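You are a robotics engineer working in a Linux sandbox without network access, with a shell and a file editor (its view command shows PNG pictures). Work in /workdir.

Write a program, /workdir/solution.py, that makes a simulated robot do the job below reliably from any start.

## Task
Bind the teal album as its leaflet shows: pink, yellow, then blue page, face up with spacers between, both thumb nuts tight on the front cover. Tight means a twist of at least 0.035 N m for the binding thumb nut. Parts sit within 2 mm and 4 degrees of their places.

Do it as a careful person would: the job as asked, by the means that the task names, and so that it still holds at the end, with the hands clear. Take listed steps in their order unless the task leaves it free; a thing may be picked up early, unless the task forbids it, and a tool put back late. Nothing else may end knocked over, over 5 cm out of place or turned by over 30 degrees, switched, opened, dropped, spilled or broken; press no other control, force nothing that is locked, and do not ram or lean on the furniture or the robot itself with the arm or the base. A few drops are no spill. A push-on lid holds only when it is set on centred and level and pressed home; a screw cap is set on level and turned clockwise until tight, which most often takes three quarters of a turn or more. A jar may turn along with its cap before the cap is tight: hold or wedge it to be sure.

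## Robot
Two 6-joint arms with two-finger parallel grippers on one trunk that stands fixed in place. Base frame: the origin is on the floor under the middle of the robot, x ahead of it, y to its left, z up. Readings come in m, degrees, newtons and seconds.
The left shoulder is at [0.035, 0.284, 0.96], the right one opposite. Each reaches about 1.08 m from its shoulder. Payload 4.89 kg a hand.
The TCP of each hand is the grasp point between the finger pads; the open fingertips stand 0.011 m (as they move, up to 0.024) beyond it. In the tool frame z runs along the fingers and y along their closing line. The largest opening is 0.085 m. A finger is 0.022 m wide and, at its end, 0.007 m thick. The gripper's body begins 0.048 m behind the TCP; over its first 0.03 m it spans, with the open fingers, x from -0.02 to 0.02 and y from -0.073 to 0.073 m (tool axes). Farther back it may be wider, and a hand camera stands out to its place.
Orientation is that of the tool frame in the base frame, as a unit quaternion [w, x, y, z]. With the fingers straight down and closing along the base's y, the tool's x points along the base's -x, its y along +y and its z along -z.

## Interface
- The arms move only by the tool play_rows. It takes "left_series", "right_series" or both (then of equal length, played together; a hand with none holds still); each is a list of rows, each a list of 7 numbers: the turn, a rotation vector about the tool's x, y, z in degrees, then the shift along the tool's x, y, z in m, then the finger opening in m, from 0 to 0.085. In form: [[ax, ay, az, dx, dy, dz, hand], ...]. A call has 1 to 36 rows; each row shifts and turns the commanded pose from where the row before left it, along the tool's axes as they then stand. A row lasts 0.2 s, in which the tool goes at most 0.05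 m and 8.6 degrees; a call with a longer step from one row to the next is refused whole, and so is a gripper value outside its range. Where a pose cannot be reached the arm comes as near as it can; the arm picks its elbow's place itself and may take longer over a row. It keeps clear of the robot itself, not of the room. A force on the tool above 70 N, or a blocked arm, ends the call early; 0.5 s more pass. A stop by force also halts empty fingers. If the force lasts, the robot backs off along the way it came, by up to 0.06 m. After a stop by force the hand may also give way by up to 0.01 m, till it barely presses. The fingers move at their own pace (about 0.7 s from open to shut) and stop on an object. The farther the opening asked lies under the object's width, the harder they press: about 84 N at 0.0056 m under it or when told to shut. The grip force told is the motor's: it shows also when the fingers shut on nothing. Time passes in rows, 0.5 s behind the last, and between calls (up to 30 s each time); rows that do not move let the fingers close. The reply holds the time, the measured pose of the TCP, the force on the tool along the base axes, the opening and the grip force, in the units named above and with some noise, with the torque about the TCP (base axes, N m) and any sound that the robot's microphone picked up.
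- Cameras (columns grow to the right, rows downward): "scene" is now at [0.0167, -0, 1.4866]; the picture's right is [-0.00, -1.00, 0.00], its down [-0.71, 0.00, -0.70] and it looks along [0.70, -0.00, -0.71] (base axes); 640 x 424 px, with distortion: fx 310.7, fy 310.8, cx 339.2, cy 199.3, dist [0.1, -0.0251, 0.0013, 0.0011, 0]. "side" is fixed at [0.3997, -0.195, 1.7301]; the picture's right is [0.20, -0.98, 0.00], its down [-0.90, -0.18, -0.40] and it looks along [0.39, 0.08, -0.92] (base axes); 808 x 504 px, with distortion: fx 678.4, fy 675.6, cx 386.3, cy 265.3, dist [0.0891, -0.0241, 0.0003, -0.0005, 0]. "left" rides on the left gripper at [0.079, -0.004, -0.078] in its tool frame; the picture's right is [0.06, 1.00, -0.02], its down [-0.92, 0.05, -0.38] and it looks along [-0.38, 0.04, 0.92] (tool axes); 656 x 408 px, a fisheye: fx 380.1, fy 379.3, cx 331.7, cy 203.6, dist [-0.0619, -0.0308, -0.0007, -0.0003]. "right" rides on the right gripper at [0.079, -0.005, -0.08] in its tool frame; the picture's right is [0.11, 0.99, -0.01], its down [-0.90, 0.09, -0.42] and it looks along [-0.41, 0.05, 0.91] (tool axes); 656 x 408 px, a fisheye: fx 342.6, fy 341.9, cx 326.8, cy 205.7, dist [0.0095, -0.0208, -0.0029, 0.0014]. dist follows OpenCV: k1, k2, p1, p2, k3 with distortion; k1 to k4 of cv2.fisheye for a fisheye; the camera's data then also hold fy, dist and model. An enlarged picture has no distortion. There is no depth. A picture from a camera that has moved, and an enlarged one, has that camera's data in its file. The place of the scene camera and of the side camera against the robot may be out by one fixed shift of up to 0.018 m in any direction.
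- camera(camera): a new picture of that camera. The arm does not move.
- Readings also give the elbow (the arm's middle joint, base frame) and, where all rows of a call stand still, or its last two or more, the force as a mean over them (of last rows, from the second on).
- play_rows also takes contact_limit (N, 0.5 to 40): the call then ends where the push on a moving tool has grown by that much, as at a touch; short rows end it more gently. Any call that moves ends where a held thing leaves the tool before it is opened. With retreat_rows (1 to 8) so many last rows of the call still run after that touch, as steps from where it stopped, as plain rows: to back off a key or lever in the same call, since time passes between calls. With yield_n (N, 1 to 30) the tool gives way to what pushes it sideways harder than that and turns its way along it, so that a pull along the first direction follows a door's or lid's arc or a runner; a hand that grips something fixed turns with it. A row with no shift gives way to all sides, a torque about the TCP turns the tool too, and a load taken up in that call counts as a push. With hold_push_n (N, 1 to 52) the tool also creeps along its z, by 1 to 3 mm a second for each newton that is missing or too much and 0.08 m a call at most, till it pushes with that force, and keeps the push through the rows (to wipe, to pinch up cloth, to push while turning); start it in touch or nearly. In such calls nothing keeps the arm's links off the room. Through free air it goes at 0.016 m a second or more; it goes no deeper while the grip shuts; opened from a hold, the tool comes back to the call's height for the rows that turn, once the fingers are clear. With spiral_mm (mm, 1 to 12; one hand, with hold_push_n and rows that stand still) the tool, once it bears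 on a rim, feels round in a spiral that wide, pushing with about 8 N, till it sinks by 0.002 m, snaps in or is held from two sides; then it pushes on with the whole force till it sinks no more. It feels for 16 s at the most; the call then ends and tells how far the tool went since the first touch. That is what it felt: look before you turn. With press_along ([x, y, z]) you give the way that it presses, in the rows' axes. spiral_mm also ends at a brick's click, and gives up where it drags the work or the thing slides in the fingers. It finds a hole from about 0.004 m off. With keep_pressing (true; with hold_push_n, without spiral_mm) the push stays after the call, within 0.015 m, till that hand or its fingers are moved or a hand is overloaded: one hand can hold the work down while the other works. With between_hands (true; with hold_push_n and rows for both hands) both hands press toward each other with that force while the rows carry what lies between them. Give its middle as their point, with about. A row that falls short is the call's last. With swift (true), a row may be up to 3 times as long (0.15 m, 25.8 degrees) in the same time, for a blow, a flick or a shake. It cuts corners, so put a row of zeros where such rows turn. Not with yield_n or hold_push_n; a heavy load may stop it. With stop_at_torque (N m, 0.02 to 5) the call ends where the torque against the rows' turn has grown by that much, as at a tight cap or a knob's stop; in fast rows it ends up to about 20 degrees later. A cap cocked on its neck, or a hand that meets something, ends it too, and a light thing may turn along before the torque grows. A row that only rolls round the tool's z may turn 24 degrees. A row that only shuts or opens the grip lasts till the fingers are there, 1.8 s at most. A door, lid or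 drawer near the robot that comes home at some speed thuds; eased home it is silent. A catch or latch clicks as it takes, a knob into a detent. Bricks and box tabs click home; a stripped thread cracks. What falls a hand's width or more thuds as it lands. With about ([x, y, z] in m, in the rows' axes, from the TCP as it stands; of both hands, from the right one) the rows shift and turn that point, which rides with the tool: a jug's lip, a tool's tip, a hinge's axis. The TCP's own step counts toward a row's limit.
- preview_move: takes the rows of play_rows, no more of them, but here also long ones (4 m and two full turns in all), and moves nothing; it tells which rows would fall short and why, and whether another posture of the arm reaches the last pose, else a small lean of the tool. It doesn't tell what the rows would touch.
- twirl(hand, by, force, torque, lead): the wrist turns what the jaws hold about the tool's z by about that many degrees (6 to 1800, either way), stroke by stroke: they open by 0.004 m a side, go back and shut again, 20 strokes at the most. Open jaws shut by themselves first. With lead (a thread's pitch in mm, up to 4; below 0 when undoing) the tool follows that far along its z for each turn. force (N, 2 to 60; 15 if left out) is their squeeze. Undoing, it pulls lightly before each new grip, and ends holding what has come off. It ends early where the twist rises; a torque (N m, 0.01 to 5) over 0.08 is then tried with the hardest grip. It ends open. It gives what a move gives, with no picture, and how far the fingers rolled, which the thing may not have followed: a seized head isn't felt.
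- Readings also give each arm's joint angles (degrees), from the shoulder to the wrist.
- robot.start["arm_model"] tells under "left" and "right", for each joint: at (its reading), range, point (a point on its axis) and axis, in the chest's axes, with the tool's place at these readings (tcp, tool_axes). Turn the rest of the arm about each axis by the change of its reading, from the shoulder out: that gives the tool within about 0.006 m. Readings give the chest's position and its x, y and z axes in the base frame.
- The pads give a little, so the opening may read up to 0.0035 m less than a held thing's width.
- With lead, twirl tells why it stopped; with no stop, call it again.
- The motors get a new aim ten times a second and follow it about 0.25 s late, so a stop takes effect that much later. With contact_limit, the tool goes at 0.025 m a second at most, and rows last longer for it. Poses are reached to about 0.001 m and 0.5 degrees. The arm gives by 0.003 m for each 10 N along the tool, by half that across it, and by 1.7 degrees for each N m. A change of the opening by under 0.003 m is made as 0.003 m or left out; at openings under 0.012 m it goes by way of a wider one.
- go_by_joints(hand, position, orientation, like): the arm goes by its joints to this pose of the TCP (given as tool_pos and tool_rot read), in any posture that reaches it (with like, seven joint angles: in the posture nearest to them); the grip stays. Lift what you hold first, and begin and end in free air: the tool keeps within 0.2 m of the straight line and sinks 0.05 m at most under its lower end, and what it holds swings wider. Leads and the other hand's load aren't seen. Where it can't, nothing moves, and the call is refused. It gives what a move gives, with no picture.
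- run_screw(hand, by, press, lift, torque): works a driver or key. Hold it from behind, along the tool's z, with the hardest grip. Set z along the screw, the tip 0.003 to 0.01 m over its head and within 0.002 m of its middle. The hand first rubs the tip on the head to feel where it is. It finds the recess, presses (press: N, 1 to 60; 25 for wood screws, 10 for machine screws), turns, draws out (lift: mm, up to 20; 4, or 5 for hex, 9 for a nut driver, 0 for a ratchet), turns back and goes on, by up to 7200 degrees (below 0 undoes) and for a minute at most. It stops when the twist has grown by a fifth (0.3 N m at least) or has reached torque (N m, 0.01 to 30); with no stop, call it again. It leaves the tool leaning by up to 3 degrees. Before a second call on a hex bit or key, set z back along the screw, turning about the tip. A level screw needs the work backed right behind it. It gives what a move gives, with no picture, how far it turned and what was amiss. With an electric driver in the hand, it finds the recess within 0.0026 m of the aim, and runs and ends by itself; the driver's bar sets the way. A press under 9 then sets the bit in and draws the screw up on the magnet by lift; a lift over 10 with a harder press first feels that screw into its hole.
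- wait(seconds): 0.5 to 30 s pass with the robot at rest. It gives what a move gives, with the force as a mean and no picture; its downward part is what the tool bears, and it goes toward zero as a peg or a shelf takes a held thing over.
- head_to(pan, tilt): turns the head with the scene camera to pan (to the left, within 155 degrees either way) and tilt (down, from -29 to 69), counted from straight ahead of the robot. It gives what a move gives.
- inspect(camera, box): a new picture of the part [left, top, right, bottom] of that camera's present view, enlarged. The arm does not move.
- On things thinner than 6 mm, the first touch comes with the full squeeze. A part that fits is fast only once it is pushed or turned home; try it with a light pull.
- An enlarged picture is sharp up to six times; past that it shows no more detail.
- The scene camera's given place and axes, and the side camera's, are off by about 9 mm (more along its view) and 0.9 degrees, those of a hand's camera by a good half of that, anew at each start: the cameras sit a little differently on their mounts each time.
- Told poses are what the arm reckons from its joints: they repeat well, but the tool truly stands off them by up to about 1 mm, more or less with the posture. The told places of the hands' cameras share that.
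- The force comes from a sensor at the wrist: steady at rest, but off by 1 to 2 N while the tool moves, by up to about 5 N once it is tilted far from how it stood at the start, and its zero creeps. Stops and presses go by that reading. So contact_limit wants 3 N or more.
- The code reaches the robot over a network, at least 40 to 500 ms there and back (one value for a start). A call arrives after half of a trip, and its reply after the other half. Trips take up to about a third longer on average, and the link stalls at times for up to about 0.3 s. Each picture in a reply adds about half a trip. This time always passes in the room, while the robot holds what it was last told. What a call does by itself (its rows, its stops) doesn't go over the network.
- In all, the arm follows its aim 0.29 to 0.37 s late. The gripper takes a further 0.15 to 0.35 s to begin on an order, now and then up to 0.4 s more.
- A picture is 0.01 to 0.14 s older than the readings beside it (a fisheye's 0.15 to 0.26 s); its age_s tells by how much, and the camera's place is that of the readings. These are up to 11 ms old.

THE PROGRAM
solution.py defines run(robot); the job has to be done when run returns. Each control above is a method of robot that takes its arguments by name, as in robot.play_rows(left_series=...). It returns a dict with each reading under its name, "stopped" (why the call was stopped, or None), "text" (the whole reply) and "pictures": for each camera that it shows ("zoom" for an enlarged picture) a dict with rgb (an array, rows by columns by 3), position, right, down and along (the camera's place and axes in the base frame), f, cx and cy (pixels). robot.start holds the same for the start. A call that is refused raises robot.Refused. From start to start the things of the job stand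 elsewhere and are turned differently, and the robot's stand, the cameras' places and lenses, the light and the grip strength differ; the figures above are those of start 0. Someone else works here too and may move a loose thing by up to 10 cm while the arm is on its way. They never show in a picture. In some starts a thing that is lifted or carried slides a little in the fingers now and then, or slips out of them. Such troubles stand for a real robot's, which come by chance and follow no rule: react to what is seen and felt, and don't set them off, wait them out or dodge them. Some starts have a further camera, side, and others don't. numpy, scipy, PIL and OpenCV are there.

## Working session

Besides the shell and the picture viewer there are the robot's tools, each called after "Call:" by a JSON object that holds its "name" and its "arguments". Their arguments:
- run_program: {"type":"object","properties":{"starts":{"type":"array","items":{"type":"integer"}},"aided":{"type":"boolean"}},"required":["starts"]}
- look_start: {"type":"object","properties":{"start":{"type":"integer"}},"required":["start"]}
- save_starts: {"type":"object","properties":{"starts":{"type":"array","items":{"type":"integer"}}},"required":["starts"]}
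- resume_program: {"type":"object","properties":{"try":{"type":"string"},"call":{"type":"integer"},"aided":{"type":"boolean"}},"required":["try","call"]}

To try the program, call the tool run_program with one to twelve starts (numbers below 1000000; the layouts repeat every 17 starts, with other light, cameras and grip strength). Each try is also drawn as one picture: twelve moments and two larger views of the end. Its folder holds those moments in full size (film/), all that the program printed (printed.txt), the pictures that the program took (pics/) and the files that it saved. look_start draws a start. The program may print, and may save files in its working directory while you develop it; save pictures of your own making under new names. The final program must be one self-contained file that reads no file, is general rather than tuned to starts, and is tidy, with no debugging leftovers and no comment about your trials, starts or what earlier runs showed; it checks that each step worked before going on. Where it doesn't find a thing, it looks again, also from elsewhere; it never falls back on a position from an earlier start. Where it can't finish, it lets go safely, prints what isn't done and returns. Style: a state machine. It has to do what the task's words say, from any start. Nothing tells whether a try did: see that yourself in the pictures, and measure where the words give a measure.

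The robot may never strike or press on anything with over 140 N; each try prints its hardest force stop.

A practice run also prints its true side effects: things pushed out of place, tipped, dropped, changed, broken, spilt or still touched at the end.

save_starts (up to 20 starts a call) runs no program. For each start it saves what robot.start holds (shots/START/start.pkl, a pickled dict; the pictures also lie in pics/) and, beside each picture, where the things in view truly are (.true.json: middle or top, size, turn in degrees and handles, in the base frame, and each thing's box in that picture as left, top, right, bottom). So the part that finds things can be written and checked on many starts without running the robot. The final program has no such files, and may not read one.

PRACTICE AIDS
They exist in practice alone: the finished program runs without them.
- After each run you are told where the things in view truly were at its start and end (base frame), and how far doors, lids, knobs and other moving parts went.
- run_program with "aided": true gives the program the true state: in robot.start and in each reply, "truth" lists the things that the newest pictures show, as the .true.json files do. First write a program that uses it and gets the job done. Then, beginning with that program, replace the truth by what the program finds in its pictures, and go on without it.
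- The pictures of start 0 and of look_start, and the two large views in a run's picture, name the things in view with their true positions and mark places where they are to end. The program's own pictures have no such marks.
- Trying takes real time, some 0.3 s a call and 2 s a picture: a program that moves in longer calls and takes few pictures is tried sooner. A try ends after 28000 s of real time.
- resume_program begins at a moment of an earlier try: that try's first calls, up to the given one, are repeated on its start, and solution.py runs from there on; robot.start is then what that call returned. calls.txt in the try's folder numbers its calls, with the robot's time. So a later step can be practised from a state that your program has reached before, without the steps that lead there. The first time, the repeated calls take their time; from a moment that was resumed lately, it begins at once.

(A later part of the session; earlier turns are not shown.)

```bash
cd /workdir && cat src/60_bench.py
```

```text
# ---------------------------------------------------------------- the work place

class Bench:
    """What is known of the work place. The mat's frame lies on its top, with y away from the robot;
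    the album's frame is that of the back cover."""

    def __init__(self, kit, mat, mat_size, album):
        self.kit, self.mat, self.mat_size, self.album = kit, mat, mat_size, album
        self.parts = []
        self.fitted = []

    def stack(self, extra=()):
        """The parts on the posts, from the back cover up, and on them any `extra` kinds."""
        parts = [Part(self.kit[BACK], self.album)]
        for kind in [*self.fitted, *extra]:
            if kind != NUT:
                parts.append(Part(self.kit[kind], parts[-1].pose.shifted(UP * self.kit[kind].thickness)))
        return parts

    def seat(self, kind):
        """Where the next part of this kind belongs."""
        if kind != NUT:
            return self.stack([kind])[-1].pose
        return self.nut_seat(self.fitted.count(NUT))

    def nut_seat(self, index):
        return self.stack()[-1].pose @ Pose(None, self.kit[FRONT].holes[1 - index] + UP * self.kit[NUT].thickness)

    @property
    def tip_height(self):
        return self.album.p[2] + self.kit.post_height

    def is_fitted(self, part):
        """Whether something that was seen is one of the parts on the posts."""
        holes = self.album.inverse()(part.pose(part.shape.holes))[:, None, :2]
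        return (part.kind in self.fitted and norm(holes - self.kit.tips[:, :2]).min(1).max() < 0.01
                and (part.kind == NUT or part.pose.p[2] < self.stack()[-1].pose.p[2] + 0.004))

    def is_loose(self, part):
        """Whether something that was seen is a loose part, rather than a fitted one or a leaflet's picture."""
        place = part.middle[None]
        return (not self.is_fitted(part) and self.leaflet_room(place, 0) > -0.01 and self.off_mat(part.middle) < 0.2
                and (part.kind != NUT or 0 < -self.overlap(place, part, 0) < 0.02))

    def behind_post(self, view, part):
        """Whether the end of a post stands in the line of sight to something that was seen."""
        return norm(np.cross(self.album(self.kit.tips) - view.pose.p, unit(part.middle - view.pose.p))).min() < 0.016

    def forget(self, part):
        self.parts = [other for other in self.parts if not other.is_same(part)]

    def _blocks(self, ignored):
        """Everything that stands up from the table, as (frame of its top, low corner, high corner)."""
        yield self.mat, -self.mat_size / 2, self.mat_size / 2
        for tip in self.album(self.kit.tips):
            yield Pose(None, tip), np.full(2, -0.003), np.full(2, 0.003)
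        for part in self.parts + self.stack()[-2:]:
            if part.score > 0.7 and not part.is_same(ignored):
                yield part.pose, part.shape.low, part.shape.high
                if part.shape.handle.any():
                    knob = np.array([26 if part.kind == FRONT else 16, 15]) * self.kit.mm
                    yield part.pose @ Pose(None, part.shape.handle), -knob, knob

    def heights(self, points, ignored=None, margin=0.001):
        """The height of the highest thing within `margin` of each point, seen from above."""
        heights = np.full(len(points), self.mat.p[2] - MAT_THICKNESS)
        for frame, low, high in self._blocks(ignored):
            local = frame.inverse()(points)[:, :2]
            nearest = np.clip(local, low, high)
            top = frame.p[2] + nearest @ frame.R[2, :2]
            heights = np.where(norm(local - nearest) <= margin, np.maximum(heights, top), heights)
        return heights

    def overlap(self, points, ignored=None, margin=0.001):
        """How deep the deepest of these points lies in something."""
        return (self.heights(points, ignored, margin) - points[:, 2]).max()

    def ground_under(self, part):
        """The height of what a part lies on, or None if that is not one level surface."""
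        heights = self.heights(part.pose(part.shape.outline.points), part)
        return heights[0] if np.ptp(heights) < 0.0005 else None

    def is_in_the_way(self, part):
        """Whether a good share of a part lies on the album or on another part."""
        rim = part.pose(part.shape.outline.points)
        heights = self.heights(rim, part, 0)
        return np.mean((self.mat.p[2] + 0.001 < heights) & (heights < rim[:, 2])) > 0.1

    def settled(self, part, view):
        """The part, taken to lie level if it nearly does. A spacer is too narrow to show its roll
        well, so it is tried flat on the ground if nothing is known to prop it up."""
        ground = self.ground_under(part)
        if part.kind == SPACER and ground is not None and part.pose.tilt > 2.5:
            a, b = view.on_level(view.project(part.pose(part.shape.holes)), ground + part.shape.thickness)
            flat = Part(part.shape, Pose(turn(UP, bearing(b - a) - 90), (a + b) / 2))
            flat = refit([view], flat, (0.01, 2, 0.002, 0.001), (0.001, 0.0006))
            if flat.score > 0.7:
                return flat.levelled()
        return part.levelled() if part.pose.tilt < 2.5 else part

    def shoved(self, part, move):
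        """The part after a level move, dropped flat if that takes it off what propped it up."""
        part = Part(part.shape, move @ part.pose)
        ground = self.ground_under(part)
        if ground is None:
            return part
        return Part(part.shape, part.pose.levelled().at_height(ground + part.shape.thickness))

    def on_mat(self, point):
        """The point, brought to the mat's height."""
        return np.append(point[:2], self.mat.p[2])

    def off_mat(self, point):
        """How far a point lies outside the mat, seen from above."""
        return norm(np.maximum(np.abs(self.mat.inverse()(point)[:2]) - self.mat_size / 2, 0))

    @property
    def leaflet_normal(self):
        return self.mat.R @ turn((1, 0, 0), 90 - LEAFLET_LEAN) @ UP

    def leaflet_room(self, centres, radii):
        """The gap between spheres and the space behind the mat in which the leaflet leans."""
        foot = self.mat((0, self.mat_size[1] / 2 + 0.005, -MAT_THICKNESS))
        beside = np.abs((centres - foot) @ self.mat.R[:, 0]) - 0.45 * self.mat_size[0]
        return (np.maximum((centres - foot) @ self.leaflet_normal, beside) - radii).min()

    def table_room(self, centres, radii):
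        return (centres[:, 2] - radii - self.heights(centres, margin=0.7 * radii)).min()

    def admits(self, arm, pose):
        """Whether the arm reaches this pose with room for its hand."""
        return arm.reaches(pose) and min(self.leaflet_room(*arm.body(pose)), self.table_room(*arm.body(pose))) > 0.003

    def roll_range(self, arm, pose):
        """How far the hand can roll either way from this pose."""
        ends = []
        for way in (-1, 1):
            rolls = np.linspace(arm.roll(pose), way * 150, 20)
            free = [self.admits(arm, arm.with_roll(pose.p, pose.R[:, 2], roll)) for roll in rolls[1:]]
            ends.append(rolls[(free + [False]).index(False)])
        return ends

    def free_places(self, shape):
        """Poses on the mat at which this part would lie with room round it, nearest to the robot first."""
        rim = shape.outline.points[::3]
        footprint = np.vstack([rim, (rim + shape.middle) / 2]) - shape.middle
        spots = [self.mat((x, y, shape.thickness))
                 for x in np.arange(-0.28, 0.29, 0.02) for y in np.arange(-0.1, 0.07, 0.02)]
        for spot in sorted(spots, key=lambda p: norm(p - self.album.p) + 0.5 * norm(p[:2])):
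            for yaw in (0, 180, 90, -90):
                centred = Pose(self.mat.R @ turn(UP, yaw), spot)
                levels = [self.heights(centred(footprint), margin=margin) for margin in (0, 0.012)]
                if np.abs(np.array(levels) - self.mat.p[2]).max() < 0.0005:
                    yield centred @ Pose(None, -shape.middle)


def measure_bench(views, cover, overview, mat_outline, cover_outline):
    """The bench, from calibrated views of the back cover and the scene camera's outlines; None without posts."""
    cover, size, _ = next(filter(None, (cover_dots(view, cover) for view in views)))
    cover, size = fit_rectangle(views, cover, size, (0.003, 0.0015, 0.001))
    kit = Kit(size.sum() * 132 / 232)
    ways = [frame @ Pose(None, -kit[BACK].middle) for frame in (cover, cover @ HALF_TURN)]
    album = next((way for view in views for way in ways if find_posts(view, kit, way, 0.004)), None)
    if album is None:
        return None
    height = cover.p[2] - kit[BACK].thickness
    offset = cover.p - enclosing_rectangle(overview.on_level(cover_outline, cover.p[2]))[0].p
    mat, mat_size = enclosing_rectangle(overview.on_level(mat_outline, height) + offset)
    return Bench(kit, mat if mat.R[:, 1] @ mat.p > 0 else mat @ HALF_TURN, mat_size, album)


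# ---------------------------------------------------------------- planning grasps

# hold is the part's pose in the tool frame; depth is how far the fingertips go down the handle.
Grasp = namedtuple("Grasp", "arm hold width opening depth name")


def hover_pose(bench, shape, seat, hold):
    """The tool pose that holds a part just over the tips of the posts."""
    return seat.at_height(bench.tip_height + shape.thickness + HOVER) @ hold.inverse()


def turning_height(shape, seat):
    """The height of the TCP at which the fingers turn a nut and stay clear of the cover."""
    return seat.p[2] - shape.thickness + 0.004 + fingertip_reach(0)


def sighting_pose(bench, shape, hover, side=-1):
    """A tool pose near `hover` from which the camera sees the posts beside the held part."""
    forward, across = level(hover.yaw), bench.album.R[:, 0]
    shifts = {SPACER: 0.047 * side * across - 0.022 * forward, NUT: -0.025 * forward}
    return hover.shifted(shifts.get(shape.kind, 0.025 * across) + 0.006 * UP)


def plan_seat(bench, arm, shape, hold):
    """The part's seat, turned so that this arm can fit it as it is held; None if it needs a new grip."""
    sights = hold.inverse()(arm.camera.p) - shape.holes
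    if max(angle_between(sight, UP) for sight in sights) > 58:
        return None
    if shape.kind == NUT:
        fit, yaws = angle_between(hold.R[:, 2], -UP) < 4 and abs(hold.p[0]) < 0.0015, range(0, 360, 30)
    elif shape.kind == SPACER:
        fit, yaws = abs(hold.inverse()(UP * fingertip_reach(0))[1]) < 0.018 and abs(hold.R[1, 0]) > 0.99, (0, 180)
    else:
        fit, yaws = hold.R[0, 0] < -0.7, (0,)
    options = []
    for yaw in yaws if fit else ():
        seat = bench.seat(shape.kind) @ Pose(turn(UP, yaw))
        hover = hover_pose(bench, shape, seat, hold)
        poses = (seat @ hold.inverse(), hover, sighting_pose(bench, shape, hover))
        if all(bench.admits(arm, pose) for pose in poses) and abs(arm.roll(hover)) < arm.roll_limit - 6:
            options.append((abs(arm.roll(hover)), seat))
    return min(options, key=lambda option: option[0])[1] if options else None


def grasp_choices(shape):
    """Ways to hold a part, as (cost, bearing of the camera, width, pitch, shift, gap at each jaw)."""
    pitches = [sign * p for p in (5, 10, 15, 20, 27, 35, 45, 55) for sign in (1, -1)] + [0]
    shifts = (0, 0.012, -0.012, 0.024, -0.024, 0.036, -0.036) if shape.kind == SPACER else (0,)
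    for (closing, width), side, pitch, shift, gap in itertools.product(
            shape.grips, (90, 270), pitches, shifts, (0.004, 0.002)):
        heading = closing + side
        cost = abs(pitch) / 10 + abs(shift) / 0.012 + (gap < 0.003)
        if shape.knob:
            cost += angle_between(level(heading), level(180)) / 20
        yield cost, heading, width, pitch, shift, gap


def gripping_pose(shape, heading, width, pitch, shift, depth):
    """The tool in the part's frame, with the lowest edge of the fingertips this far down the handle."""
    dip = np.sin(np.radians(pitch))
    anchor = np.array([-np.clip(0.02 * dip, -0.006, 0.006), 0, fingertip_reach(width)])
    R = pointing_down(heading) @ turn((0, 1, 0), pitch)
    return Pose(R, shape.handle + (0, shift, (0.011 - abs(anchor[0])) * abs(dip) - depth) - R @ anchor)


def plan_grasp(bench, arms, part, failed=()):
    """The cheapest grasp of a part, as (cost, Grasp). The names of grasps that `failed` cost extra."""
    shape, normal = part.shape, part.pose.R[:, 2]
    depth = shape.handle_height - {SPACER: 0.0013, NUT: 0.0025}.get(shape.kind, 0.0008)
    best = (NO_WAY, None)
    for base_cost, heading, width, pitch, shift, gap in sorted(grasp_choices(shape)):
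        if base_cost > best[0] or part.toppled:
            break
        pose = part.pose @ gripping_pose(shape, heading, width, pitch, shift, depth)
        for arm in arms:
            if not (arm.reaches(pose) and arm.reaches(pose.shifted(normal * APPROACH))):
                continue
            tips = pose(np.vstack([fingertips(w, fingertip_reach(w)) for w in width + gap * np.arange(3)]))
            shallow = max(0, bench.overlap(tips, part) - 0.0003) / normal[2]
            raised = pose.shifted(normal * shallow)
            if depth - shallow < LEAST_DEPTH + 0.001 or bench.table_room(*arm.body(raised)) < 0.003:
                continue
            grasp = Grasp(arm, raised.inverse() @ part.pose, width, width + 2 * gap, depth - shallow,
                          (arm.side, heading, shift))
            cost = (base_cost + (shallow / 0.0015) ** 2 + abs(arm.roll(raised)) / 150 + 3 * failed.count(grasp.name)
                    + 2 * norm(pose.p - arm.base) + 400 * max(0, 0.005 - bench.leaflet_room(*arm.body(raised))))
            if cost < best[0] and plan_seat(bench, arm, shape, grasp.hold) is None:
                cost += 5
            if cost < best[0]:
                best = (cost, grasp)
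    return best


def nudge_choices(part):
    """Ways to shove a spacer, as (cost, point on its top edge, direction of the push, its moves on the way)."""
    shares = np.linspace(0, 1, 9)
    for side in (1, -1):
        push = level(bearing(-side * part.pose.R[:, 0]))
        for length in (0.007, 0.012, 0.017, 0.035, 0.055, 0.075):
            moves = [Pose(None, push * length * share) for share in shares]
            yield length / 0.025, part.pose((side * part.shape.high[0], 0, 0)), push, moves
        for end, angle in itertools.product((1, -1), (20, 40, 60, 80)):
            point, pivot = part.pose([(side * part.shape.high[0], end * 0.039, 0), (0, -end * 0.035, 0)])
            turns = [turn(np.cross(point - pivot, push) * UP, angle * share) for share in shares]
            yield 4 + angle / 40, point, push, [Pose(R, pivot - R @ pivot) for R in turns]


def nudge_strokes(bench, arms, part, point, push, moves):
    """Ways of the shut fingers that make these moves, the deepest first, as (depth, arm, tool poses).
    The fingers lean over the spacer, so that their lowest edge wedges into the gap beside it."""
    tips = fingertips(0, fingertip_reach(0))
    for depth, aside, lean, sense in itertools.product(
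            (0.0055, 0.004, 0.0025, 0.001, 0), (0, 30, -30, 60, -60, 90, -90), (25, 10, 0, 35, 45, 55), (1, -1)):
        R = pointing_down(bearing(-sense * push) + aside) @ turn((0, 1, 0), sense * lean)
        along, across, _ = np.abs(level(aside))
        edge = point - push * (0.001 + 0.008 * across + depth * np.tan(np.radians(lean)) * along) - depth * UP
        poses = [Pose(R, move(edge) - R @ (-sense * 0.011, 0, fingertip_reach(0))) for move in moves]
        first, *later = (bench.overlap(pose(tips), margin=0) for pose in poses)
        for arm in arms if first < 0.0003 and max(later) < max(first + 0.0001, -0.0022) else ():
            if all(bench.admits(arm, pose) for pose in [poses[0].shifted(UP * APPROACH), *poses[::4]]):
                yield depth, arm, poses


def plan_nudge(bench, arms, part):
    """The cheapest shove after which a spacer can be grasped, as (arm, tool poses, the spacer then), or None."""
    bench = copy.copy(bench)
    bench.forget(part)
    underside = part.pose(part.shape.outline.points - UP * part.shape.thickness)
    best = (NO_WAY, None)
    for cost, point, push, moves in sorted(nudge_choices(part), key=lambda choice: choice[0]):
        moved = bench.shoved(part, moves[-1])
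        swept = np.vstack([move(underside) for move in moves])
        climb = bench.overlap(swept, margin=0) - bench.overlap(underside, margin=0)
        straying = bench.off_mat(moved.middle) - max(0.022, bench.off_mat(part.middle))
        cost += (climb / 0.0015) ** 2 + 500 * max(0, straying)
        for outcome in (moved, bench.shoved(part, moves[-3])):
            if cost < best[0]:
                cost += plan_grasp(bench, arms, outcome)[0] / 2
        if cost < best[0]:
            depth, arm, poses = next(nudge_strokes(bench, arms, part, point, push, moves), (-np.inf, None, None))
            cost += (0.0055 - depth) / 0.0015
            if cost < best[0]:
                best = (cost, (arm, poses, moved))
    return best[1]


def plan_stand_up(bench, arms, nut):
    """How to tip a toppled nut onto its face, as (arm, tool pose that takes it, tool pose that lets it go), or None."""
    centre = nut.pose(-UP * nut.shape.thickness / 2)
    jaws = fingertips(2 * nut.shape.high[0] + RELEASE, fingertip_reach(0))
    for arm, sense, way in itertools.product(arms, (1, -1), (1, -1)):
        anchor = np.array([-sense * 0.005, 0, fingertip_reach(0) - 0.003])
        axes = [pointing_down(bearing(way * nut.pose.R[:, 2])) @ turn((0, 1, 0), sense * pitch) for pitch in (-12, 52)]
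        take, leave = (Pose(R, centre - R @ anchor) for R in axes)
        if all(bench.admits(arm, pose) and bench.overlap(pose(jaws), nut) < 0.002 for pose in (take, leave)):
            return arm, take, leave
    return None
```

```bash
cd /workdir && sed -n 1,345p src/80_job.py
```

```text
# ---------------------------------------------------------------- the job

class State(Enum):
    ORIENT = auto()
    CALIBRATE = auto()
    SURVEY = auto()
    CHOOSE = auto()
    SEARCH = auto()
    EXAMINE = auto()
    GRASP = auto()
    NUDGE = auto()
    STAND_UP = auto()
    ALIGN = auto()
    SET_DOWN = auto()
    THREAD = auto()
    MOUNT = auto()
    TUG = auto()
    REGRIP = auto()
    SCREW = auto()
    TIGHTEN = auto()
    VERIFY = auto()
    RELOCATE = auto()
    RECOVER = auto()
    FINISH = auto()
    GIVE_UP = auto()
    END = auto()


class Setback(Exception):
    """A step did not go as it should."""


class Job:
    """The state machine. Each state is a method that returns the next state."""

    # Distance, turn from the arm's own side, slant, side slant and place in the picture (up, right).
    CALIBRATION_VIEWS = ((0.32, 0, 18, 0, 5, 0), (0.3, -15, 15, 15, 10, 28), (0.2, -65, 20, 0, 8, 0),
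                         (0.21, -20, 38, 0, 4, 0), (0.2, 0, 20, 18, 8, -10), (0.2, 10, 20, -18, 8, 10),
                         (0.3, 15, 15, -15, 10, -28), (0.2, 65, 18, 0, 8, 0), (0.3, 100, 12, 0, 16, 0))
    # A held part's distance from the camera is its least sure measure, so further tries vary it.
    DISTANCE_TRIALS = (0, -0.0025, 0.0025)
    MAX_SETBACKS = 12
    MAX_STROKES = 26

    def __init__(self, robot):
        self.robot = robot
        self.arms = [Arm(robot, side) for side in ("right", "left")]
        self.arm = None
        self.facing, self.head_tilt = robot.start["head pan, tilt"]
        self.park_height = max(arm.pose.p[2] for arm in self.arms) + 0.1
        self.overview = self.cover = self.bench = None
        self.part = self.close_view = self.hold = self.held_width = self.seat = None
        self.setbacks, self.failed_grasps, self.threadings = 0, [], 0
        self.surveyed = self.lost = False
        self.press_share, self.strokes, self.tight = 1, 0, False

    def run(self):
        state = State.ORIENT
        while state is not State.END:
            state = self.step(state)

    def step(self, state):
        if self.setbacks > self.MAX_SETBACKS:
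            state = State.GIVE_UP
        try:
            return getattr(self, state.name.lower())()
        except (Setback, self.robot.Refused) as trouble:
            print(f"{state.name}, {self.wanted}: {trouble}")
            self.setbacks += 1
            return State.END if state is State.GIVE_UP else State.RECOVER

    @property
    def remaining(self):
        return STEPS[len(self.bench.fitted):] if self.bench else STEPS

    @property
    def wanted(self):
        return (self.remaining or STEPS[-1:])[0]

    @property
    def shape(self):
        return self.bench.kit[self.wanted]

    @property
    def candidates(self):
        return [part for part in self.bench.parts if part.kind == self.wanted]

    @property
    def ready_arms(self):
        return [arm for arm in self.arms if arm.calibrated]

    # -- moving and looking

    @staticmethod
    def expect_free(stopped):
        if stopped:
            raise Setback(f"the arm stopped ({stopped})")

    def park(self, arm):
        place = Pose(None, arm.base + 0.5 * level(self.facing + 45 * np.sign(arm.base[1])))
        self.arm = arm
        self.travel(arm.with_roll(place.at_height(self.park_height).p, -UP, 0), rest=0)
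        self.arm = None

    def use(self, arm):
        """Only one arm is over the table at a time."""
        if self.arm not in (None, arm):
            self.park(self.arm)
        self.arm = arm

    def cleared(self, pose):
        """The pose, moved so that the hand and its load pass over the posts and before the leaflet."""
        arm, bench = self.arm, self.bench
        if self.cover is None:
            return arm.drawn_in(pose.at_height(self.park_height))
        centres, radii = arm.body(pose)
        points = pose(fingertips(max(arm.width, arm.opening), fingertip_reach(min(arm.width, arm.opening))))
        if self.hold:
            points = np.vstack([points, (pose @ self.hold)(self.shape.corners)])
        centres, radii = np.vstack([centres, points]), np.append(radii, np.zeros(len(points)))
        shift = UP * max(0, self.cover.p[2] + PASSING_HEIGHT - (centres[:, 2] - radii).min())
        if bench:
            shift += bench.leaflet_normal * max(0, 0.003 - bench.leaflet_room(centres + shift, radii))
        return arm.drawn_in(pose.shifted(shift))

    def travel(self, target, rest=4):
        way = [self.cleared(pose) for pose in [self.arm.aim] + self.arm.path(self.arm.aim, target, 0.036)]
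        self.expect_free(self.arm.move(*way, target, step=0.045, rest=rest))
        self.arm.reconcile()

    def look_at(self, target, distance, margin, arms=None, aside=0, slant=14, raised=None):
        """Take the nearest hand that can see a place there, and return its picture."""
        arms = sorted(arms or self.ready_arms, key=lambda a: norm(a.base - target) - 0.1 * (a is self.arm))
        for lean, arm in itertools.product(range(slant, 55, 10), arms):
            pose = arm.viewpoint(target, distance, bearing(arm.base - target) + aside, lean, 0, raised or 35 * distance)
            if self.bench.admits(arm, pose):
                self.use(arm)
                if not self.hold:
                    arm.opening = MAX_OPENING
                self.travel(self.cleared(pose))
                return arm.look(target, margin)
        return None

    def back_off(self, distance, direction=UP):
        """Draw the hand straight out of where it is."""
        self.expect_free(self.arm.move(self.arm.drawn_in(self.arm.aim.shifted(direction * distance)), step=0.012))

    def let_go(self):
        self.arm.set_opening(max(self.arm.width, self.held_width) + RELEASE)
        self.hold = None

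    def rise_over_posts(self):
        arm = self.arm
        lowest = arm.aim(fingertips(arm.width, fingertip_reach(arm.width)))[:, 2].min()
        self.back_off(max(0.0, self.cover.p[2] + PASSING_HEIGHT - lowest))

    # -- getting to know the work place

    def orient(self):
        """Find the mat and the cover in its middle with the scene camera."""
        for swerve in (0, -20, 20, -45, 45):
            self.facing = float(np.clip(self.robot.start["head pan, tilt"][0] + swerve, -55, 55))
            for arm in self.arms:
                self.park(arm)
            self.robot.head_to(pan=self.facing, tilt=self.head_tilt)
            view = View(self.robot.camera(camera="scene")["pictures"]["scene"])
            outlines = find_mat(view)
            if outlines:
                self.overview = (view, *outlines)
                self.cover = at_cover_size(view, *enclosing_rectangle(view.on_level(outlines[1], 0)))
                return State.CALIBRATE
        print("The mat with the album's parts is not in sight.")
        return State.GIVE_UP

    def sight_cover(self, arm):
        sightings = []
        for distance, aside, *angles in self.CALIBRATION_VIEWS:
            pose = arm.viewpoint(self.cover.p, distance, bearing(arm.base - self.cover.p) + aside, *angles)
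            pose = arm.drawn_in(pose) if not sightings or norm(arm.drawn_in(pose).p - pose.p) < 0.03 else None
            if pose:
                self.travel(self.cleared(pose))
                view = arm.look(self.cover(box_corners((-0.065, -0.05, 0), (0.065, 0.05, 0.02))),
                                0.015 if sightings else 0.12)
                seen = cover_dots(view, self.cover)
                if not sightings and seen:
                    self.cover = at_cover_size(view, *seen[:2])
                    view = arm.look(self.cover.p, 0.1)
                    seen = cover_dots(view, self.cover)
                if seen:
                    sightings.append((view, *seen))
                elif not sightings:
                    break
        if len(sightings) < 6:
            raise Setback("the cover was not seen from enough sides")
        return sightings

    def calibrate(self):
        """Find how each hand camera sits, and with that the album's place and size."""
        arms = sorted(self.arms, key=lambda a: norm(a.base - self.cover.p))
        for arm in reversed(arms):
            if arm.calibrated or (arm is not arms[0] and norm((arm.base - self.cover.p)[:2]) > 0.92):
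                continue
            self.use(arm)
            sightings = self.sight_cover(arm)
            error, height, disagreement = solve_camera_error(sightings)
            if disagreement > 0.001:
                raise Setback("the pictures of the cover disagree")
            arm.camera_error, arm.calibrated = error, True
            arm.colour_cast = np.median([colour_cast(*sighting[:3]) for sighting in sightings], 0)
            self.cover = self.cover.at_height(height)
            views = [view.recalibrated(arm) for view, *_ in sightings]
            self.bench = measure_bench(views, self.cover, *self.overview) or self.bench
        if self.bench is None:
            arms[0].forget_calibration()
            raise Setback("no posts were seen on the cover")
        return State.SURVEY

    def note(self, found):
        """Add newly seen parts to those that are known, leaving out what is on the posts."""
        bench = self.bench
        loose = [part for part in found if bench.is_loose(part)]
        bench.parts = distinct(loose + bench.parts)

    def wanted_in(self, view, around, radius, rises=(0,)):
        """Parts of the wanted kind in a picture, however they lie."""
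        return [part for part in find_fallen(view, self.bench.kit, self.wanted, around, radius, rises)
                if not (part.toppled and self.bench.behind_post(view, part))]

    def survey(self):
        """Look over the whole mat and its surroundings."""
        bench, views = self.bench, []
        bench.parts = []
        spots = [bench.mat((x * bench.mat_size[0], 0, 0)) for x in (-0.42, 0, 0.42)]
        for spot in sorted(spots, key=lambda p: norm(p - (self.arm or self.arms[0]).base)):
            view = self.look_at(spot, 0.38, 0.25)
            if view:
                views.append(view.without_thin_lines())
                self.note(find_parts(view, bench.kit, self.remaining, spot, 0.25))
        bench.mat, bench.mat_size = fit_rectangle(views, bench.mat, bench.mat_size, (0.018, 0.008, 0.003), 0.6)
        self.surveyed = True
        return State.CHOOSE

    def search(self):
        """Look for a part of the wanted kind that is not yet known, beginning where one was last seen."""
        bench = self.bench
        known, self.lost = self.candidates, False
        last = self.part.middle if self.part else bench.album.p
        spots = [bench.mat((x * bench.mat_size[0], y, 0)) for x in (-0.56, -0.28, 0, 0.28, 0.56) for y in (-0.1, 0.08)]
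        spots = [bench.on_mat(last)] + sorted(spots, key=lambda p: norm(p - last))
        for spot in spots[:4] if known else spots:
            view = self.look_at(spot, 0.3, 0.19, aside=(0, 35, -35)[self.setbacks % 3])
            if view:
                rises = (0, 0.015, 0.03, 0.043) if norm(spot - bench.album.p) < 0.25 else (0,)
                self.note(self.wanted_in(view, spot, 0.19, rises))
            for part in self.candidates:
                if part.score > 0.7 and not any(map(part.is_same, known)):
                    self.part = part
                    return State.EXAMINE
        self.setbacks += 0 if known else 3
        raise Setback("it is nowhere to be seen")

    # -- picking a part up

    def choose(self):
        """Choose the handiest part of the wanted kind, or one that is in the way."""
        bench = self.bench
        if not self.remaining:
            return State.FINISH
        if not self.surveyed:
            return State.SURVEY
        if self.lost or not self.candidates:
            return State.SEARCH
        self.part = min(self.candidates, key=lambda part: (
            part.score < 0.7, not bench.is_in_the_way(part),
            plan_grasp(bench, self.ready_arms, part, self.failed_grasps)[0]))
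        return State.EXAMINE

    def examine(self):
        """Take a close look at the chosen part."""
        bench, shape, part = self.bench, self.shape, self.part
        _, grasp = plan_grasp(bench, self.ready_arms, part, self.failed_grasps)
        place, margin = part.middle, norm(shape.high - shape.low) / 2 + 0.025
        view = self.look_at(place, 0.21, margin, grasp and [grasp.arm], slant=4 if part.toppled else 14)
        bench.forget(part)
        seen = [refit([view], part, (4, 4, 0.004, 0.004))] if view and not part.toppled else []
        if view and not any(other.score > 0.9 for other in seen):
            rise = place[2] - shape.thickness - bench.mat.p[2]
            seen += self.wanted_in(view, bench.on_mat(place), margin, (rise, 0) if rise > 0.01 else (rise,))
        seen = [other for other in distinct(seen) if other.score > 0.68 and bench.is_loose(other)]
        if not seen:
            self.lost = True
            raise Setback("it is not where it was seen")
        self.part, self.close_view = bench.settled(min(seen, key=lambda other: norm(other.middle - place)), view), view
        bench.forget(self.part)
        self.note([self.part])
        return State.STAND_UP if self.part.toppled else State.GRASP

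    def lower_to(self, target, normal=UP):
        """Feel down to a pose from just above it. Returns by how much the fingers stayed short of it."""
        arm = self.arm
        self.expect_free(arm.settle(target.shifted(normal * 0.013), -0.008 * normal))
        arm.feel(-normal, (arm.pose.p - target.p) @ normal, 0.0012)
        return (arm.pose.p - target.p) @ normal

    def close_on(self, width):
        """Shut the fingers and check that they hold something this wide."""
        arm, opening = self.arm, self.arm.opening
        arm.set_opening(0)
        if not -0.004 < arm.width - width < 0.002:
            arm.set_opening(opening)
            raise Setback("the fingers did not close on it")
        self.held_width = arm.width

    def grasp(self):
        """Bring the open fingers over the part, look once more, go down and close."""
        bench, shape, part = self.bench, self.shape, self.part
        _, grasp = plan_grasp(bench, [self.arm], part, self.failed_grasps)
        if shape.kind == SPACER and (grasp is None or len(self.failed_grasps) > 2):
            return State.NUDGE
        if grasp is None:
            raise Setback("there is no way to grasp it")
        arm = self.arm
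        arm.opening = grasp.opening
        self.travel((part.pose @ grasp.hold.inverse()).shifted(part.pose.R[:, 2] * APPROACH))
        view = arm.look(part.pose(shape.corners), 0.008)
        seen = refit([self.close_view, view], part, (0.1 if shape.kind == NUT else 4, 3, 0.003, 0.003))
        seen = refit([view], seen, (0.1, 1, 0.001, 0.0003), (0.0015, 0.0006))
        if seen.score < 0.55:
            raise Setback("it is no longer between the fingers")
        self.part = bench.settled(seen, view)
        self.failed_grasps.append(grasp.name)
        normal = self.part.pose.R[:, 2]
        if grasp.depth - self.lower_to(self.part.pose @ grasp.hold.inverse(), normal) < LEAST_DEPTH:
            raise Setback("a finger landed on something")
        self.close_on(grasp.width)
        self.failed_grasps.pop()
        bench.forget(part)
        self.hold, self.threadings = arm.pose.inverse() @ self.part.pose, 0
        self.back_off(APPROACH)
        return State.ALIGN

    def nudge(self):
        """With shut fingers, shove a spacer that the jaws cannot get round to where they can."""
```

```bash
cd /workdir && sed -n 346,680p src/80_job.py
```

```text
        self.setbacks, self.failed_grasps = self.setbacks + 1, []
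        plan = plan_nudge(self.bench, self.ready_arms, self.part)
        if plan is None:
            raise Setback("there is no way to get at it")
        arm, poses, moved = plan
        self.use(arm)
        arm.opening = 0
        self.travel(poses[0].shifted(UP * APPROACH))
        self.lower_to(poses[0])
        for before, after in zip(poses, poses[1:]):
            # The fingers ride up with a spacer that climbs; pinning it down would drag the mat along.
            lifted = max(0, arm.pose.p[2] - arm.aim.p[2] - 0.0002)
            if arm.move(arm.aim.shifted(after.p - before.p + UP * lifted), step=0.003, rest=2, contact_limit=8):
                break
        self.bench.forget(self.part)
        self.part = moved
        self.back_off(APPROACH)
        return State.EXAMINE

    def stand_up(self):
        """Take a nut that lies on its side and tip it onto its face."""
        bench, shape = self.bench, self.shape
        self.setbacks += 1
        ground = bench.heights(self.part.pose([-UP * shape.thickness / 2]), self.part, 0)[0]
        nut = Part(shape, self.part.pose.at_height(ground + shape.high[0]))
        plan = plan_stand_up(bench, [self.arm] + self.ready_arms, nut)
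        if plan is None:
            raise Setback("there is no way to get at it")
        arm, take, leave = plan
        self.use(arm)
        arm.opening = 2 * shape.high[0] + RELEASE
        self.travel(take.shifted(UP * APPROACH))
        self.lower_to(take)
        self.close_on(2 * shape.high[0])
        self.expect_free(arm.move(take.shifted(UP * 0.02), leave.shifted(UP * 0.02), step=0.01))
        self.lower_to(leave.shifted(UP * 0.001))
        self.let_go()
        self.back_off(APPROACH)
        return State.EXAMINE

    def set_down(self):
        """Lay the part on a free place on the mat, to take it anew from there."""
        arm, bench, shape = self.arm, self.bench, self.shape
        places = (place for place in bench.free_places(shape) if bench.admits(arm, place @ self.hold.inverse()))
        place = min(itertools.islice(places, 0, 24, 3), default=None,
                    key=lambda place: plan_grasp(bench, self.ready_arms, Part(shape, place))[0])
        if place is None:
            raise Setback("there is no free place to set it down")
        pose = place @ self.hold.inverse()
        self.travel(pose.shifted(UP * 0.02), rest=1)
        if arm.feel(-UP, 0.021, 0.0012):
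            self.back_off(0.001)
        self.let_go()
        self.back_off(APPROACH)
        self.part, self.seat = Part(shape, place), None
        self.setbacks += 1
        return State.EXAMINE

    # -- putting it on the posts

    def align(self):
        """See the held part and the posts in one picture."""
        arm, bench, shape = self.arm, self.bench, self.shape
        for side in (-1, 1, -1):
            seat = plan_seat(bench, arm, shape, self.hold)
            if seat is None or self.threadings == len(self.DISTANCE_TRIALS):
                return State.SET_DOWN
            self.travel(self.cleared(sighting_pose(bench, shape, hover_pose(bench, shape, seat, self.hold), side)))
            tips = seat.at_height(bench.tip_height)(shape.holes)
            held = Part(shape, arm.pose @ self.hold)
            views = [arm.look(held.pose(shape.corners), 0.008)] if shape.knob else []
            views.append(arm.look(np.vstack([tips, held.pose(1.6 * shape.holes)]), 0.016))
            held = refit(views, held, (1, 0.1, 0.002, 0.0005) if shape.kind == NUT else (4, 4, 0.004, 0.003))
            if held.score < 0.55:
                return State.SET_DOWN if arm.width > 0.5 * self.held_width else State.RECOVER
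            self.hold = views[-1].tool.inverse() @ held.pose
            if shape.kind == NUT and plan_seat(bench, arm, shape, self.hold) is None:
                return State.SET_DOWN
            if shape.kind == NUT:
                found = find_tip(views[-1], bench.kit, tips[0], 0.008)
                album = bench.album.shifted(found[0][1] - tips[0]) if found else None
            else:
                album = find_posts(views[-1], bench.kit, bench.album, 0.009)
            if album:
                self.seat = album @ bench.album.inverse() @ seat
                bench.album = album
                return State.MOUNT if shape.kind == NUT else State.THREAD
        return State.RELOCATE

    def pushed_up(self):
        """Whether the held part is bent or tipped up out of its place in the fingers."""
        shape = self.shape
        view = self.arm.look((self.arm.pose @ self.hold)(1.7 * shape.holes), 0.012)
        held = view.tool @ self.hold
        seen = fit_edges([view], shape.outline, held, (3, 1, 0.001, 0.003))
        return ((seen(shape.holes) - held(shape.holes))[:, 2].max() > 0.0015
                or edge_support(view, shape.outline, seen)[0] < 0.5)

    def rub_on(self, ledge, radius):
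        """Rub the held part on a ledge at this height, so that its holes slip over it."""
        above = self.seat.at_height(ledge + self.shape.thickness + 0.001)
        self.expect_free(self.arm.move(above @ self.hold.inverse(), step=0.0025, contact_limit=6)
                         or self.arm.rub(above.p, radius, 0.004))

    def work_past(self, ledge, unloaded):
        for radius in (0.001, 0.0016, 0.0007):
            self.rub_on(ledge, radius)
            if self.arm.force[2] - unloaded < 2.5 and not self.pushed_up():
                return
        raise Setback("it is caught on the posts")

    def thread(self):
        """Work the part over both tips and past the shoulders below the threads, and seat it."""
        arm, bench, shape = self.arm, self.bench, self.shape
        trial = self.DISTANCE_TRIALS[self.threadings] * self.seat.R @ unit(self.hold.inverse()(arm.camera.p))
        self.seat, self.threadings = self.seat.shifted(trial * (1, 1, 0)), self.threadings + 1
        self.expect_free(arm.settle(hover_pose(bench, shape, self.seat, self.hold), -0.006 * UP))
        unloaded = arm.force[2]
        self.work_past(bench.tip_height + trial[2], unloaded)
        self.work_past(bench.tip_height + trial[2] - bench.kit.thread_length, unloaded)
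        if arm.feel(-UP, (arm.aim @ self.hold).p[2] - self.seat.p[2] - 0.0005, 0.0022, limit=5):
            gap = (arm.pose @ self.hold).p[2] - self.seat.p[2]
            if gap > 0.005:
                raise Setback(f"it stuck {1000 * gap:.0f} mm above its seat")
            self.back_off(0.0012)
        self.let_go()
        self.rise_over_posts()
        return State.VERIFY

    def mount(self):
        """Feel the height of the tip with the nut's underside, then work the nut over it."""
        arm, shape = self.arm, self.shape
        self.hold = Pose(swing(self.hold.R[:, 2], -UP) @ self.hold.R, self.hold.p)
        self.threadings += 1
        hover = hover_pose(self.bench, shape, self.seat, self.hold)
        self.expect_free(arm.move(hover @ Pose(None, (0, 0.005, 0)), step=0.012, rest=2))
        if not arm.feel(-UP, HOVER + 0.005, 0.0008, limit=3):
            raise Setback("the post was not felt")
        tip = (arm.pose @ self.hold).p[2] - shape.thickness
        self.back_off(HOVER)
        self.expect_free(arm.settle(hover, -0.006 * UP))
        self.press_share, self.strokes = 1, 0
        for radius in (0.001, 0.0016):
            self.rub_on(tip, radius)
            arm.feel(-UP, 0.006, 0.0008)
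            if (arm.pose @ self.hold).p[2] - shape.thickness < tip - 0.0016:
                return State.SCREW
        raise Setback("it did not go over the tip")

    def tug(self):
        """Lift the nut off its post a little. If the post comes along, the thread has caught after all."""
        arm, tip = self.arm, self.seat.at_height(self.bench.tip_height).p
        self.back_off(0.02)
        if find_tip(arm.look(tip, 0.016), self.bench.kit, tip, 0.008):
            return State.ALIGN
        arm.feel(-UP, 0.022, 0.0012)
        self.press_share, self.strokes = 1, 0
        return State.SCREW

    def regrip(self):
        """Come down round a nut that is on its post but not yet tight."""
        arm, bench = self.arm, self.bench
        place = self.seat.at_height(turning_height(self.shape, self.seat)).p
        poses = [arm.with_roll(place, -UP, roll) for roll in (-120, -60, 0, 60)]
        pose = next((pose for pose in poses if bench.admits(arm, pose)), None)
        if pose is None:
            raise Setback("it is out of reach")
        arm.opening = self.held_width + RELEASE
        self.travel(pose.shifted(UP * APPROACH))
        self.expect_free(arm.settle(pose.shifted(UP * 0.018), -0.006 * UP) or arm.feel(-UP, 0.018, 0.0012))
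        self.press_share, self.strokes = 1, 0
        return State.SCREW

    def bear_down(self, share):
        """Close on the nut and press on it with a share of the grip's force, so that the album does not
        turn along. Returns the shift of the aim."""
        arm = self.arm
        self.hold = None
        if arm.opening:
            self.close_on(2 * self.shape.high[0])
        push = arm.pressing(self.press_share * min(12, share * arm.squeeze))
        self.expect_free(arm.move(arm.aim.shifted(push), rest=2))
        return push

    @property
    def pads_have_held(self):
        """Whether the fingers are still up on the nut, rather than down on the cover."""
        return self.arm.pose.p[2] > turning_height(self.shape, self.seat) - 0.0028

    def ease_off(self, push, axis=(0, 0, 0)):
        """Stop pressing and open round the nut, whose axis passes through this point of the tool."""
        arm = self.arm
        if not self.pads_have_held:
            self.press_share *= 0.7
        if arm.aim.p[2] < arm.pose.p[2] - 0.001:
            self.expect_free(arm.move(arm.aim.shifted(push * (arm.pose.p - arm.aim.p)[2] / push[2])))
        over_nut = Pose(arm.aim.R, arm.pose(axis)).at_height(turning_height(self.shape, self.seat))
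        self.let_go()
        self.expect_free(arm.move(over_nut))

    def wind_back(self):
        self.expect_free(self.arm.spin(self.bench.roll_range(self.arm, self.arm.aim)[0], 23))
        self.arm.reconcile()

    def screw(self):
        """Run the nut down by one stroke, more slowly as it nears the cover."""
        arm, axis = self.arm, (self.hold or Pose()).p
        self.strokes += 1
        if self.strokes > self.MAX_STROKES:
            raise Setback("it does not come tight")
        end = self.bench.roll_range(arm, arm.aim)[1]
        push = self.bear_down(0.28)
        resisted = arm.spin(end, 8.4 if self.strokes < 7 else 3, arm.aim(axis), stop_at_torque=SEATING_TWIST)
        seated = resisted or not self.pads_have_held
        self.ease_off(push, axis)
        self.wind_back()
        return State.TIGHTEN if seated else State.SCREW

    def tighten(self):
        """Turn the nut on to its stop in small steps. It is tight once the wrist steadily reads a twist
        well over the one asked for."""
        arm, twists = self.arm, [0] * 8
        zero = np.mean([arm.twist_after(0) for _ in range(5)])
        push = self.bear_down(0.2)
        for steps in range(1, 25):
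            twists.append(arm.twist_after(1 if twists[-1] < STOP_TWIST else 0) - zero)
            if self.pads_have_held and (np.mean(twists[-3:]) > 2 * TIGHT or np.mean(twists[-8:]) > 1.4 * TIGHT):
                self.tight = True
            if not self.pads_have_held or (self.tight and (max(twists) >= STOP_TWIST or steps >= 18)):
                break
        self.ease_off(push)
        if not self.tight:
            self.wind_back()
            return State.SCREW
        print(f"Thumb nut {self.bench.fitted.count(NUT) + 1} took a twist of {max(twists):.2f} N m.")
        self.rise_over_posts()
        return State.VERIFY

    def locate_album(self, view):
        """Follow small moves of the album by its posts or, once it is on, by the front cover."""
        bench = self.bench
        if FRONT in bench.fitted:
            top = bench.stack()[-1]
            seen = fit_edges([view], top.shape.outline, top.pose, LEVEL_FREEDOM, (0.009, 0.005, 0.002, 0.001))
            found = edge_support(view, top.shape.outline, seen)[0] > 0.6 and seen.levelled().at_height(bench.album.p[2])
        else:
            found = find_posts(view, bench.kit, bench.album, 0.012)
        bench.album = found or bench.album
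        return bool(found)

    def verify(self):
        """See that the part sits in its place on the stack."""
        bench, shape = self.bench, self.shape
        located = False
        for aside in (0, 45, -45):
            view = self.look_at(bench.stack([shape.kind])[-1].pose((0.04, 0, 0)), 0.22, 0.09, [self.arm], aside,
                                slant=14 if shape.knob and not self.setbacks else 34)
            if not (view and self.locate_album(view)):
                continue
            located, self.seat = True, bench.seat(shape.kind)
            if shape.kind == NUT:
                gap = nut_gap(view, shape, self.seat)
                done = gap is not None
                if done and not (self.tight and gap < 0.003):
                    self.setbacks, self.tight = self.setbacks + 1, False
                    return State.REGRIP
            else:
                done = lies_at(view, Part(shape, self.seat))
            if done:
                bench.fitted.append(shape.kind)
                self.part, self.seat, self.setbacks, self.failed_grasps = None, None, 0, []
                self.tight = self.lost = False
                return State.CHOOSE
        if not located:
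            return State.RELOCATE
        self.part, self.seat, self.lost = Part(shape, self.seat), None, True
        raise Setback("it is not seen on its seat")

    # -- trouble and ending

    def relocate(self):
        """Find the album again from farther off, looking past whatever is held."""
        arm, bench = self.arm, self.bench
        self.setbacks, self.surveyed = self.setbacks + 1, False
        for aside in (0, 40, -40):
            view = self.look_at(bench.stack()[0].middle, 0.4, 0.19, [arm], aside, raised=33)
            for guess in album_guesses(view, bench.stack(), 0.19) if view else ():
                album = find_posts(arm.look(guess(bench.kit.tips), 0.02), bench.kit, guess, 0.012)
                if album or FRONT in bench.fitted:
                    bench.album = (album or guess).at_height(bench.album.p[2])
                    return State.ALIGN if self.hold else State.VERIFY
        raise Setback("the album is nowhere to be seen")

    def recover(self):
        """Get clear, and go on from what the hand holds."""
        arm = self.arm
        if self.bench is None:
            return State.ORIENT
        if arm is None:
            return State.CHOOSE
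        arm.play([], rest=3)
        if self.hold and arm.width < 0.5 * self.held_width:
            self.part, self.hold, self.lost = Part(self.shape, arm.pose @ self.hold), None, True
        if self.hold and self.seat and self.wanted == NUT and norm((arm.pose @ self.hold).p - self.seat.p) < 0.011:
            return State.TUG
        if not self.hold and not arm.opening:
            self.let_go()
        self.rise_over_posts()
        return State.ALIGN if self.hold else State.VERIFY if self.seat else State.CHOOSE

    def finish(self):
        self.use(None)
        print("The album is bound and both thumb nuts are tight.")
        return State.END

    def give_up(self):
        """Lay down whatever is held and take the hand away."""
        print("Not done:", ", ".join(self.remaining) or "taking the hands clear")
        state = self.bench and self.recover()
        if state is State.TUG:
            self.let_go()
            self.rise_over_posts()
        elif state is State.ALIGN:
            self.set_down()
        self.use(None)
        return State.END


def run(robot):
    Job(robot).run()
```

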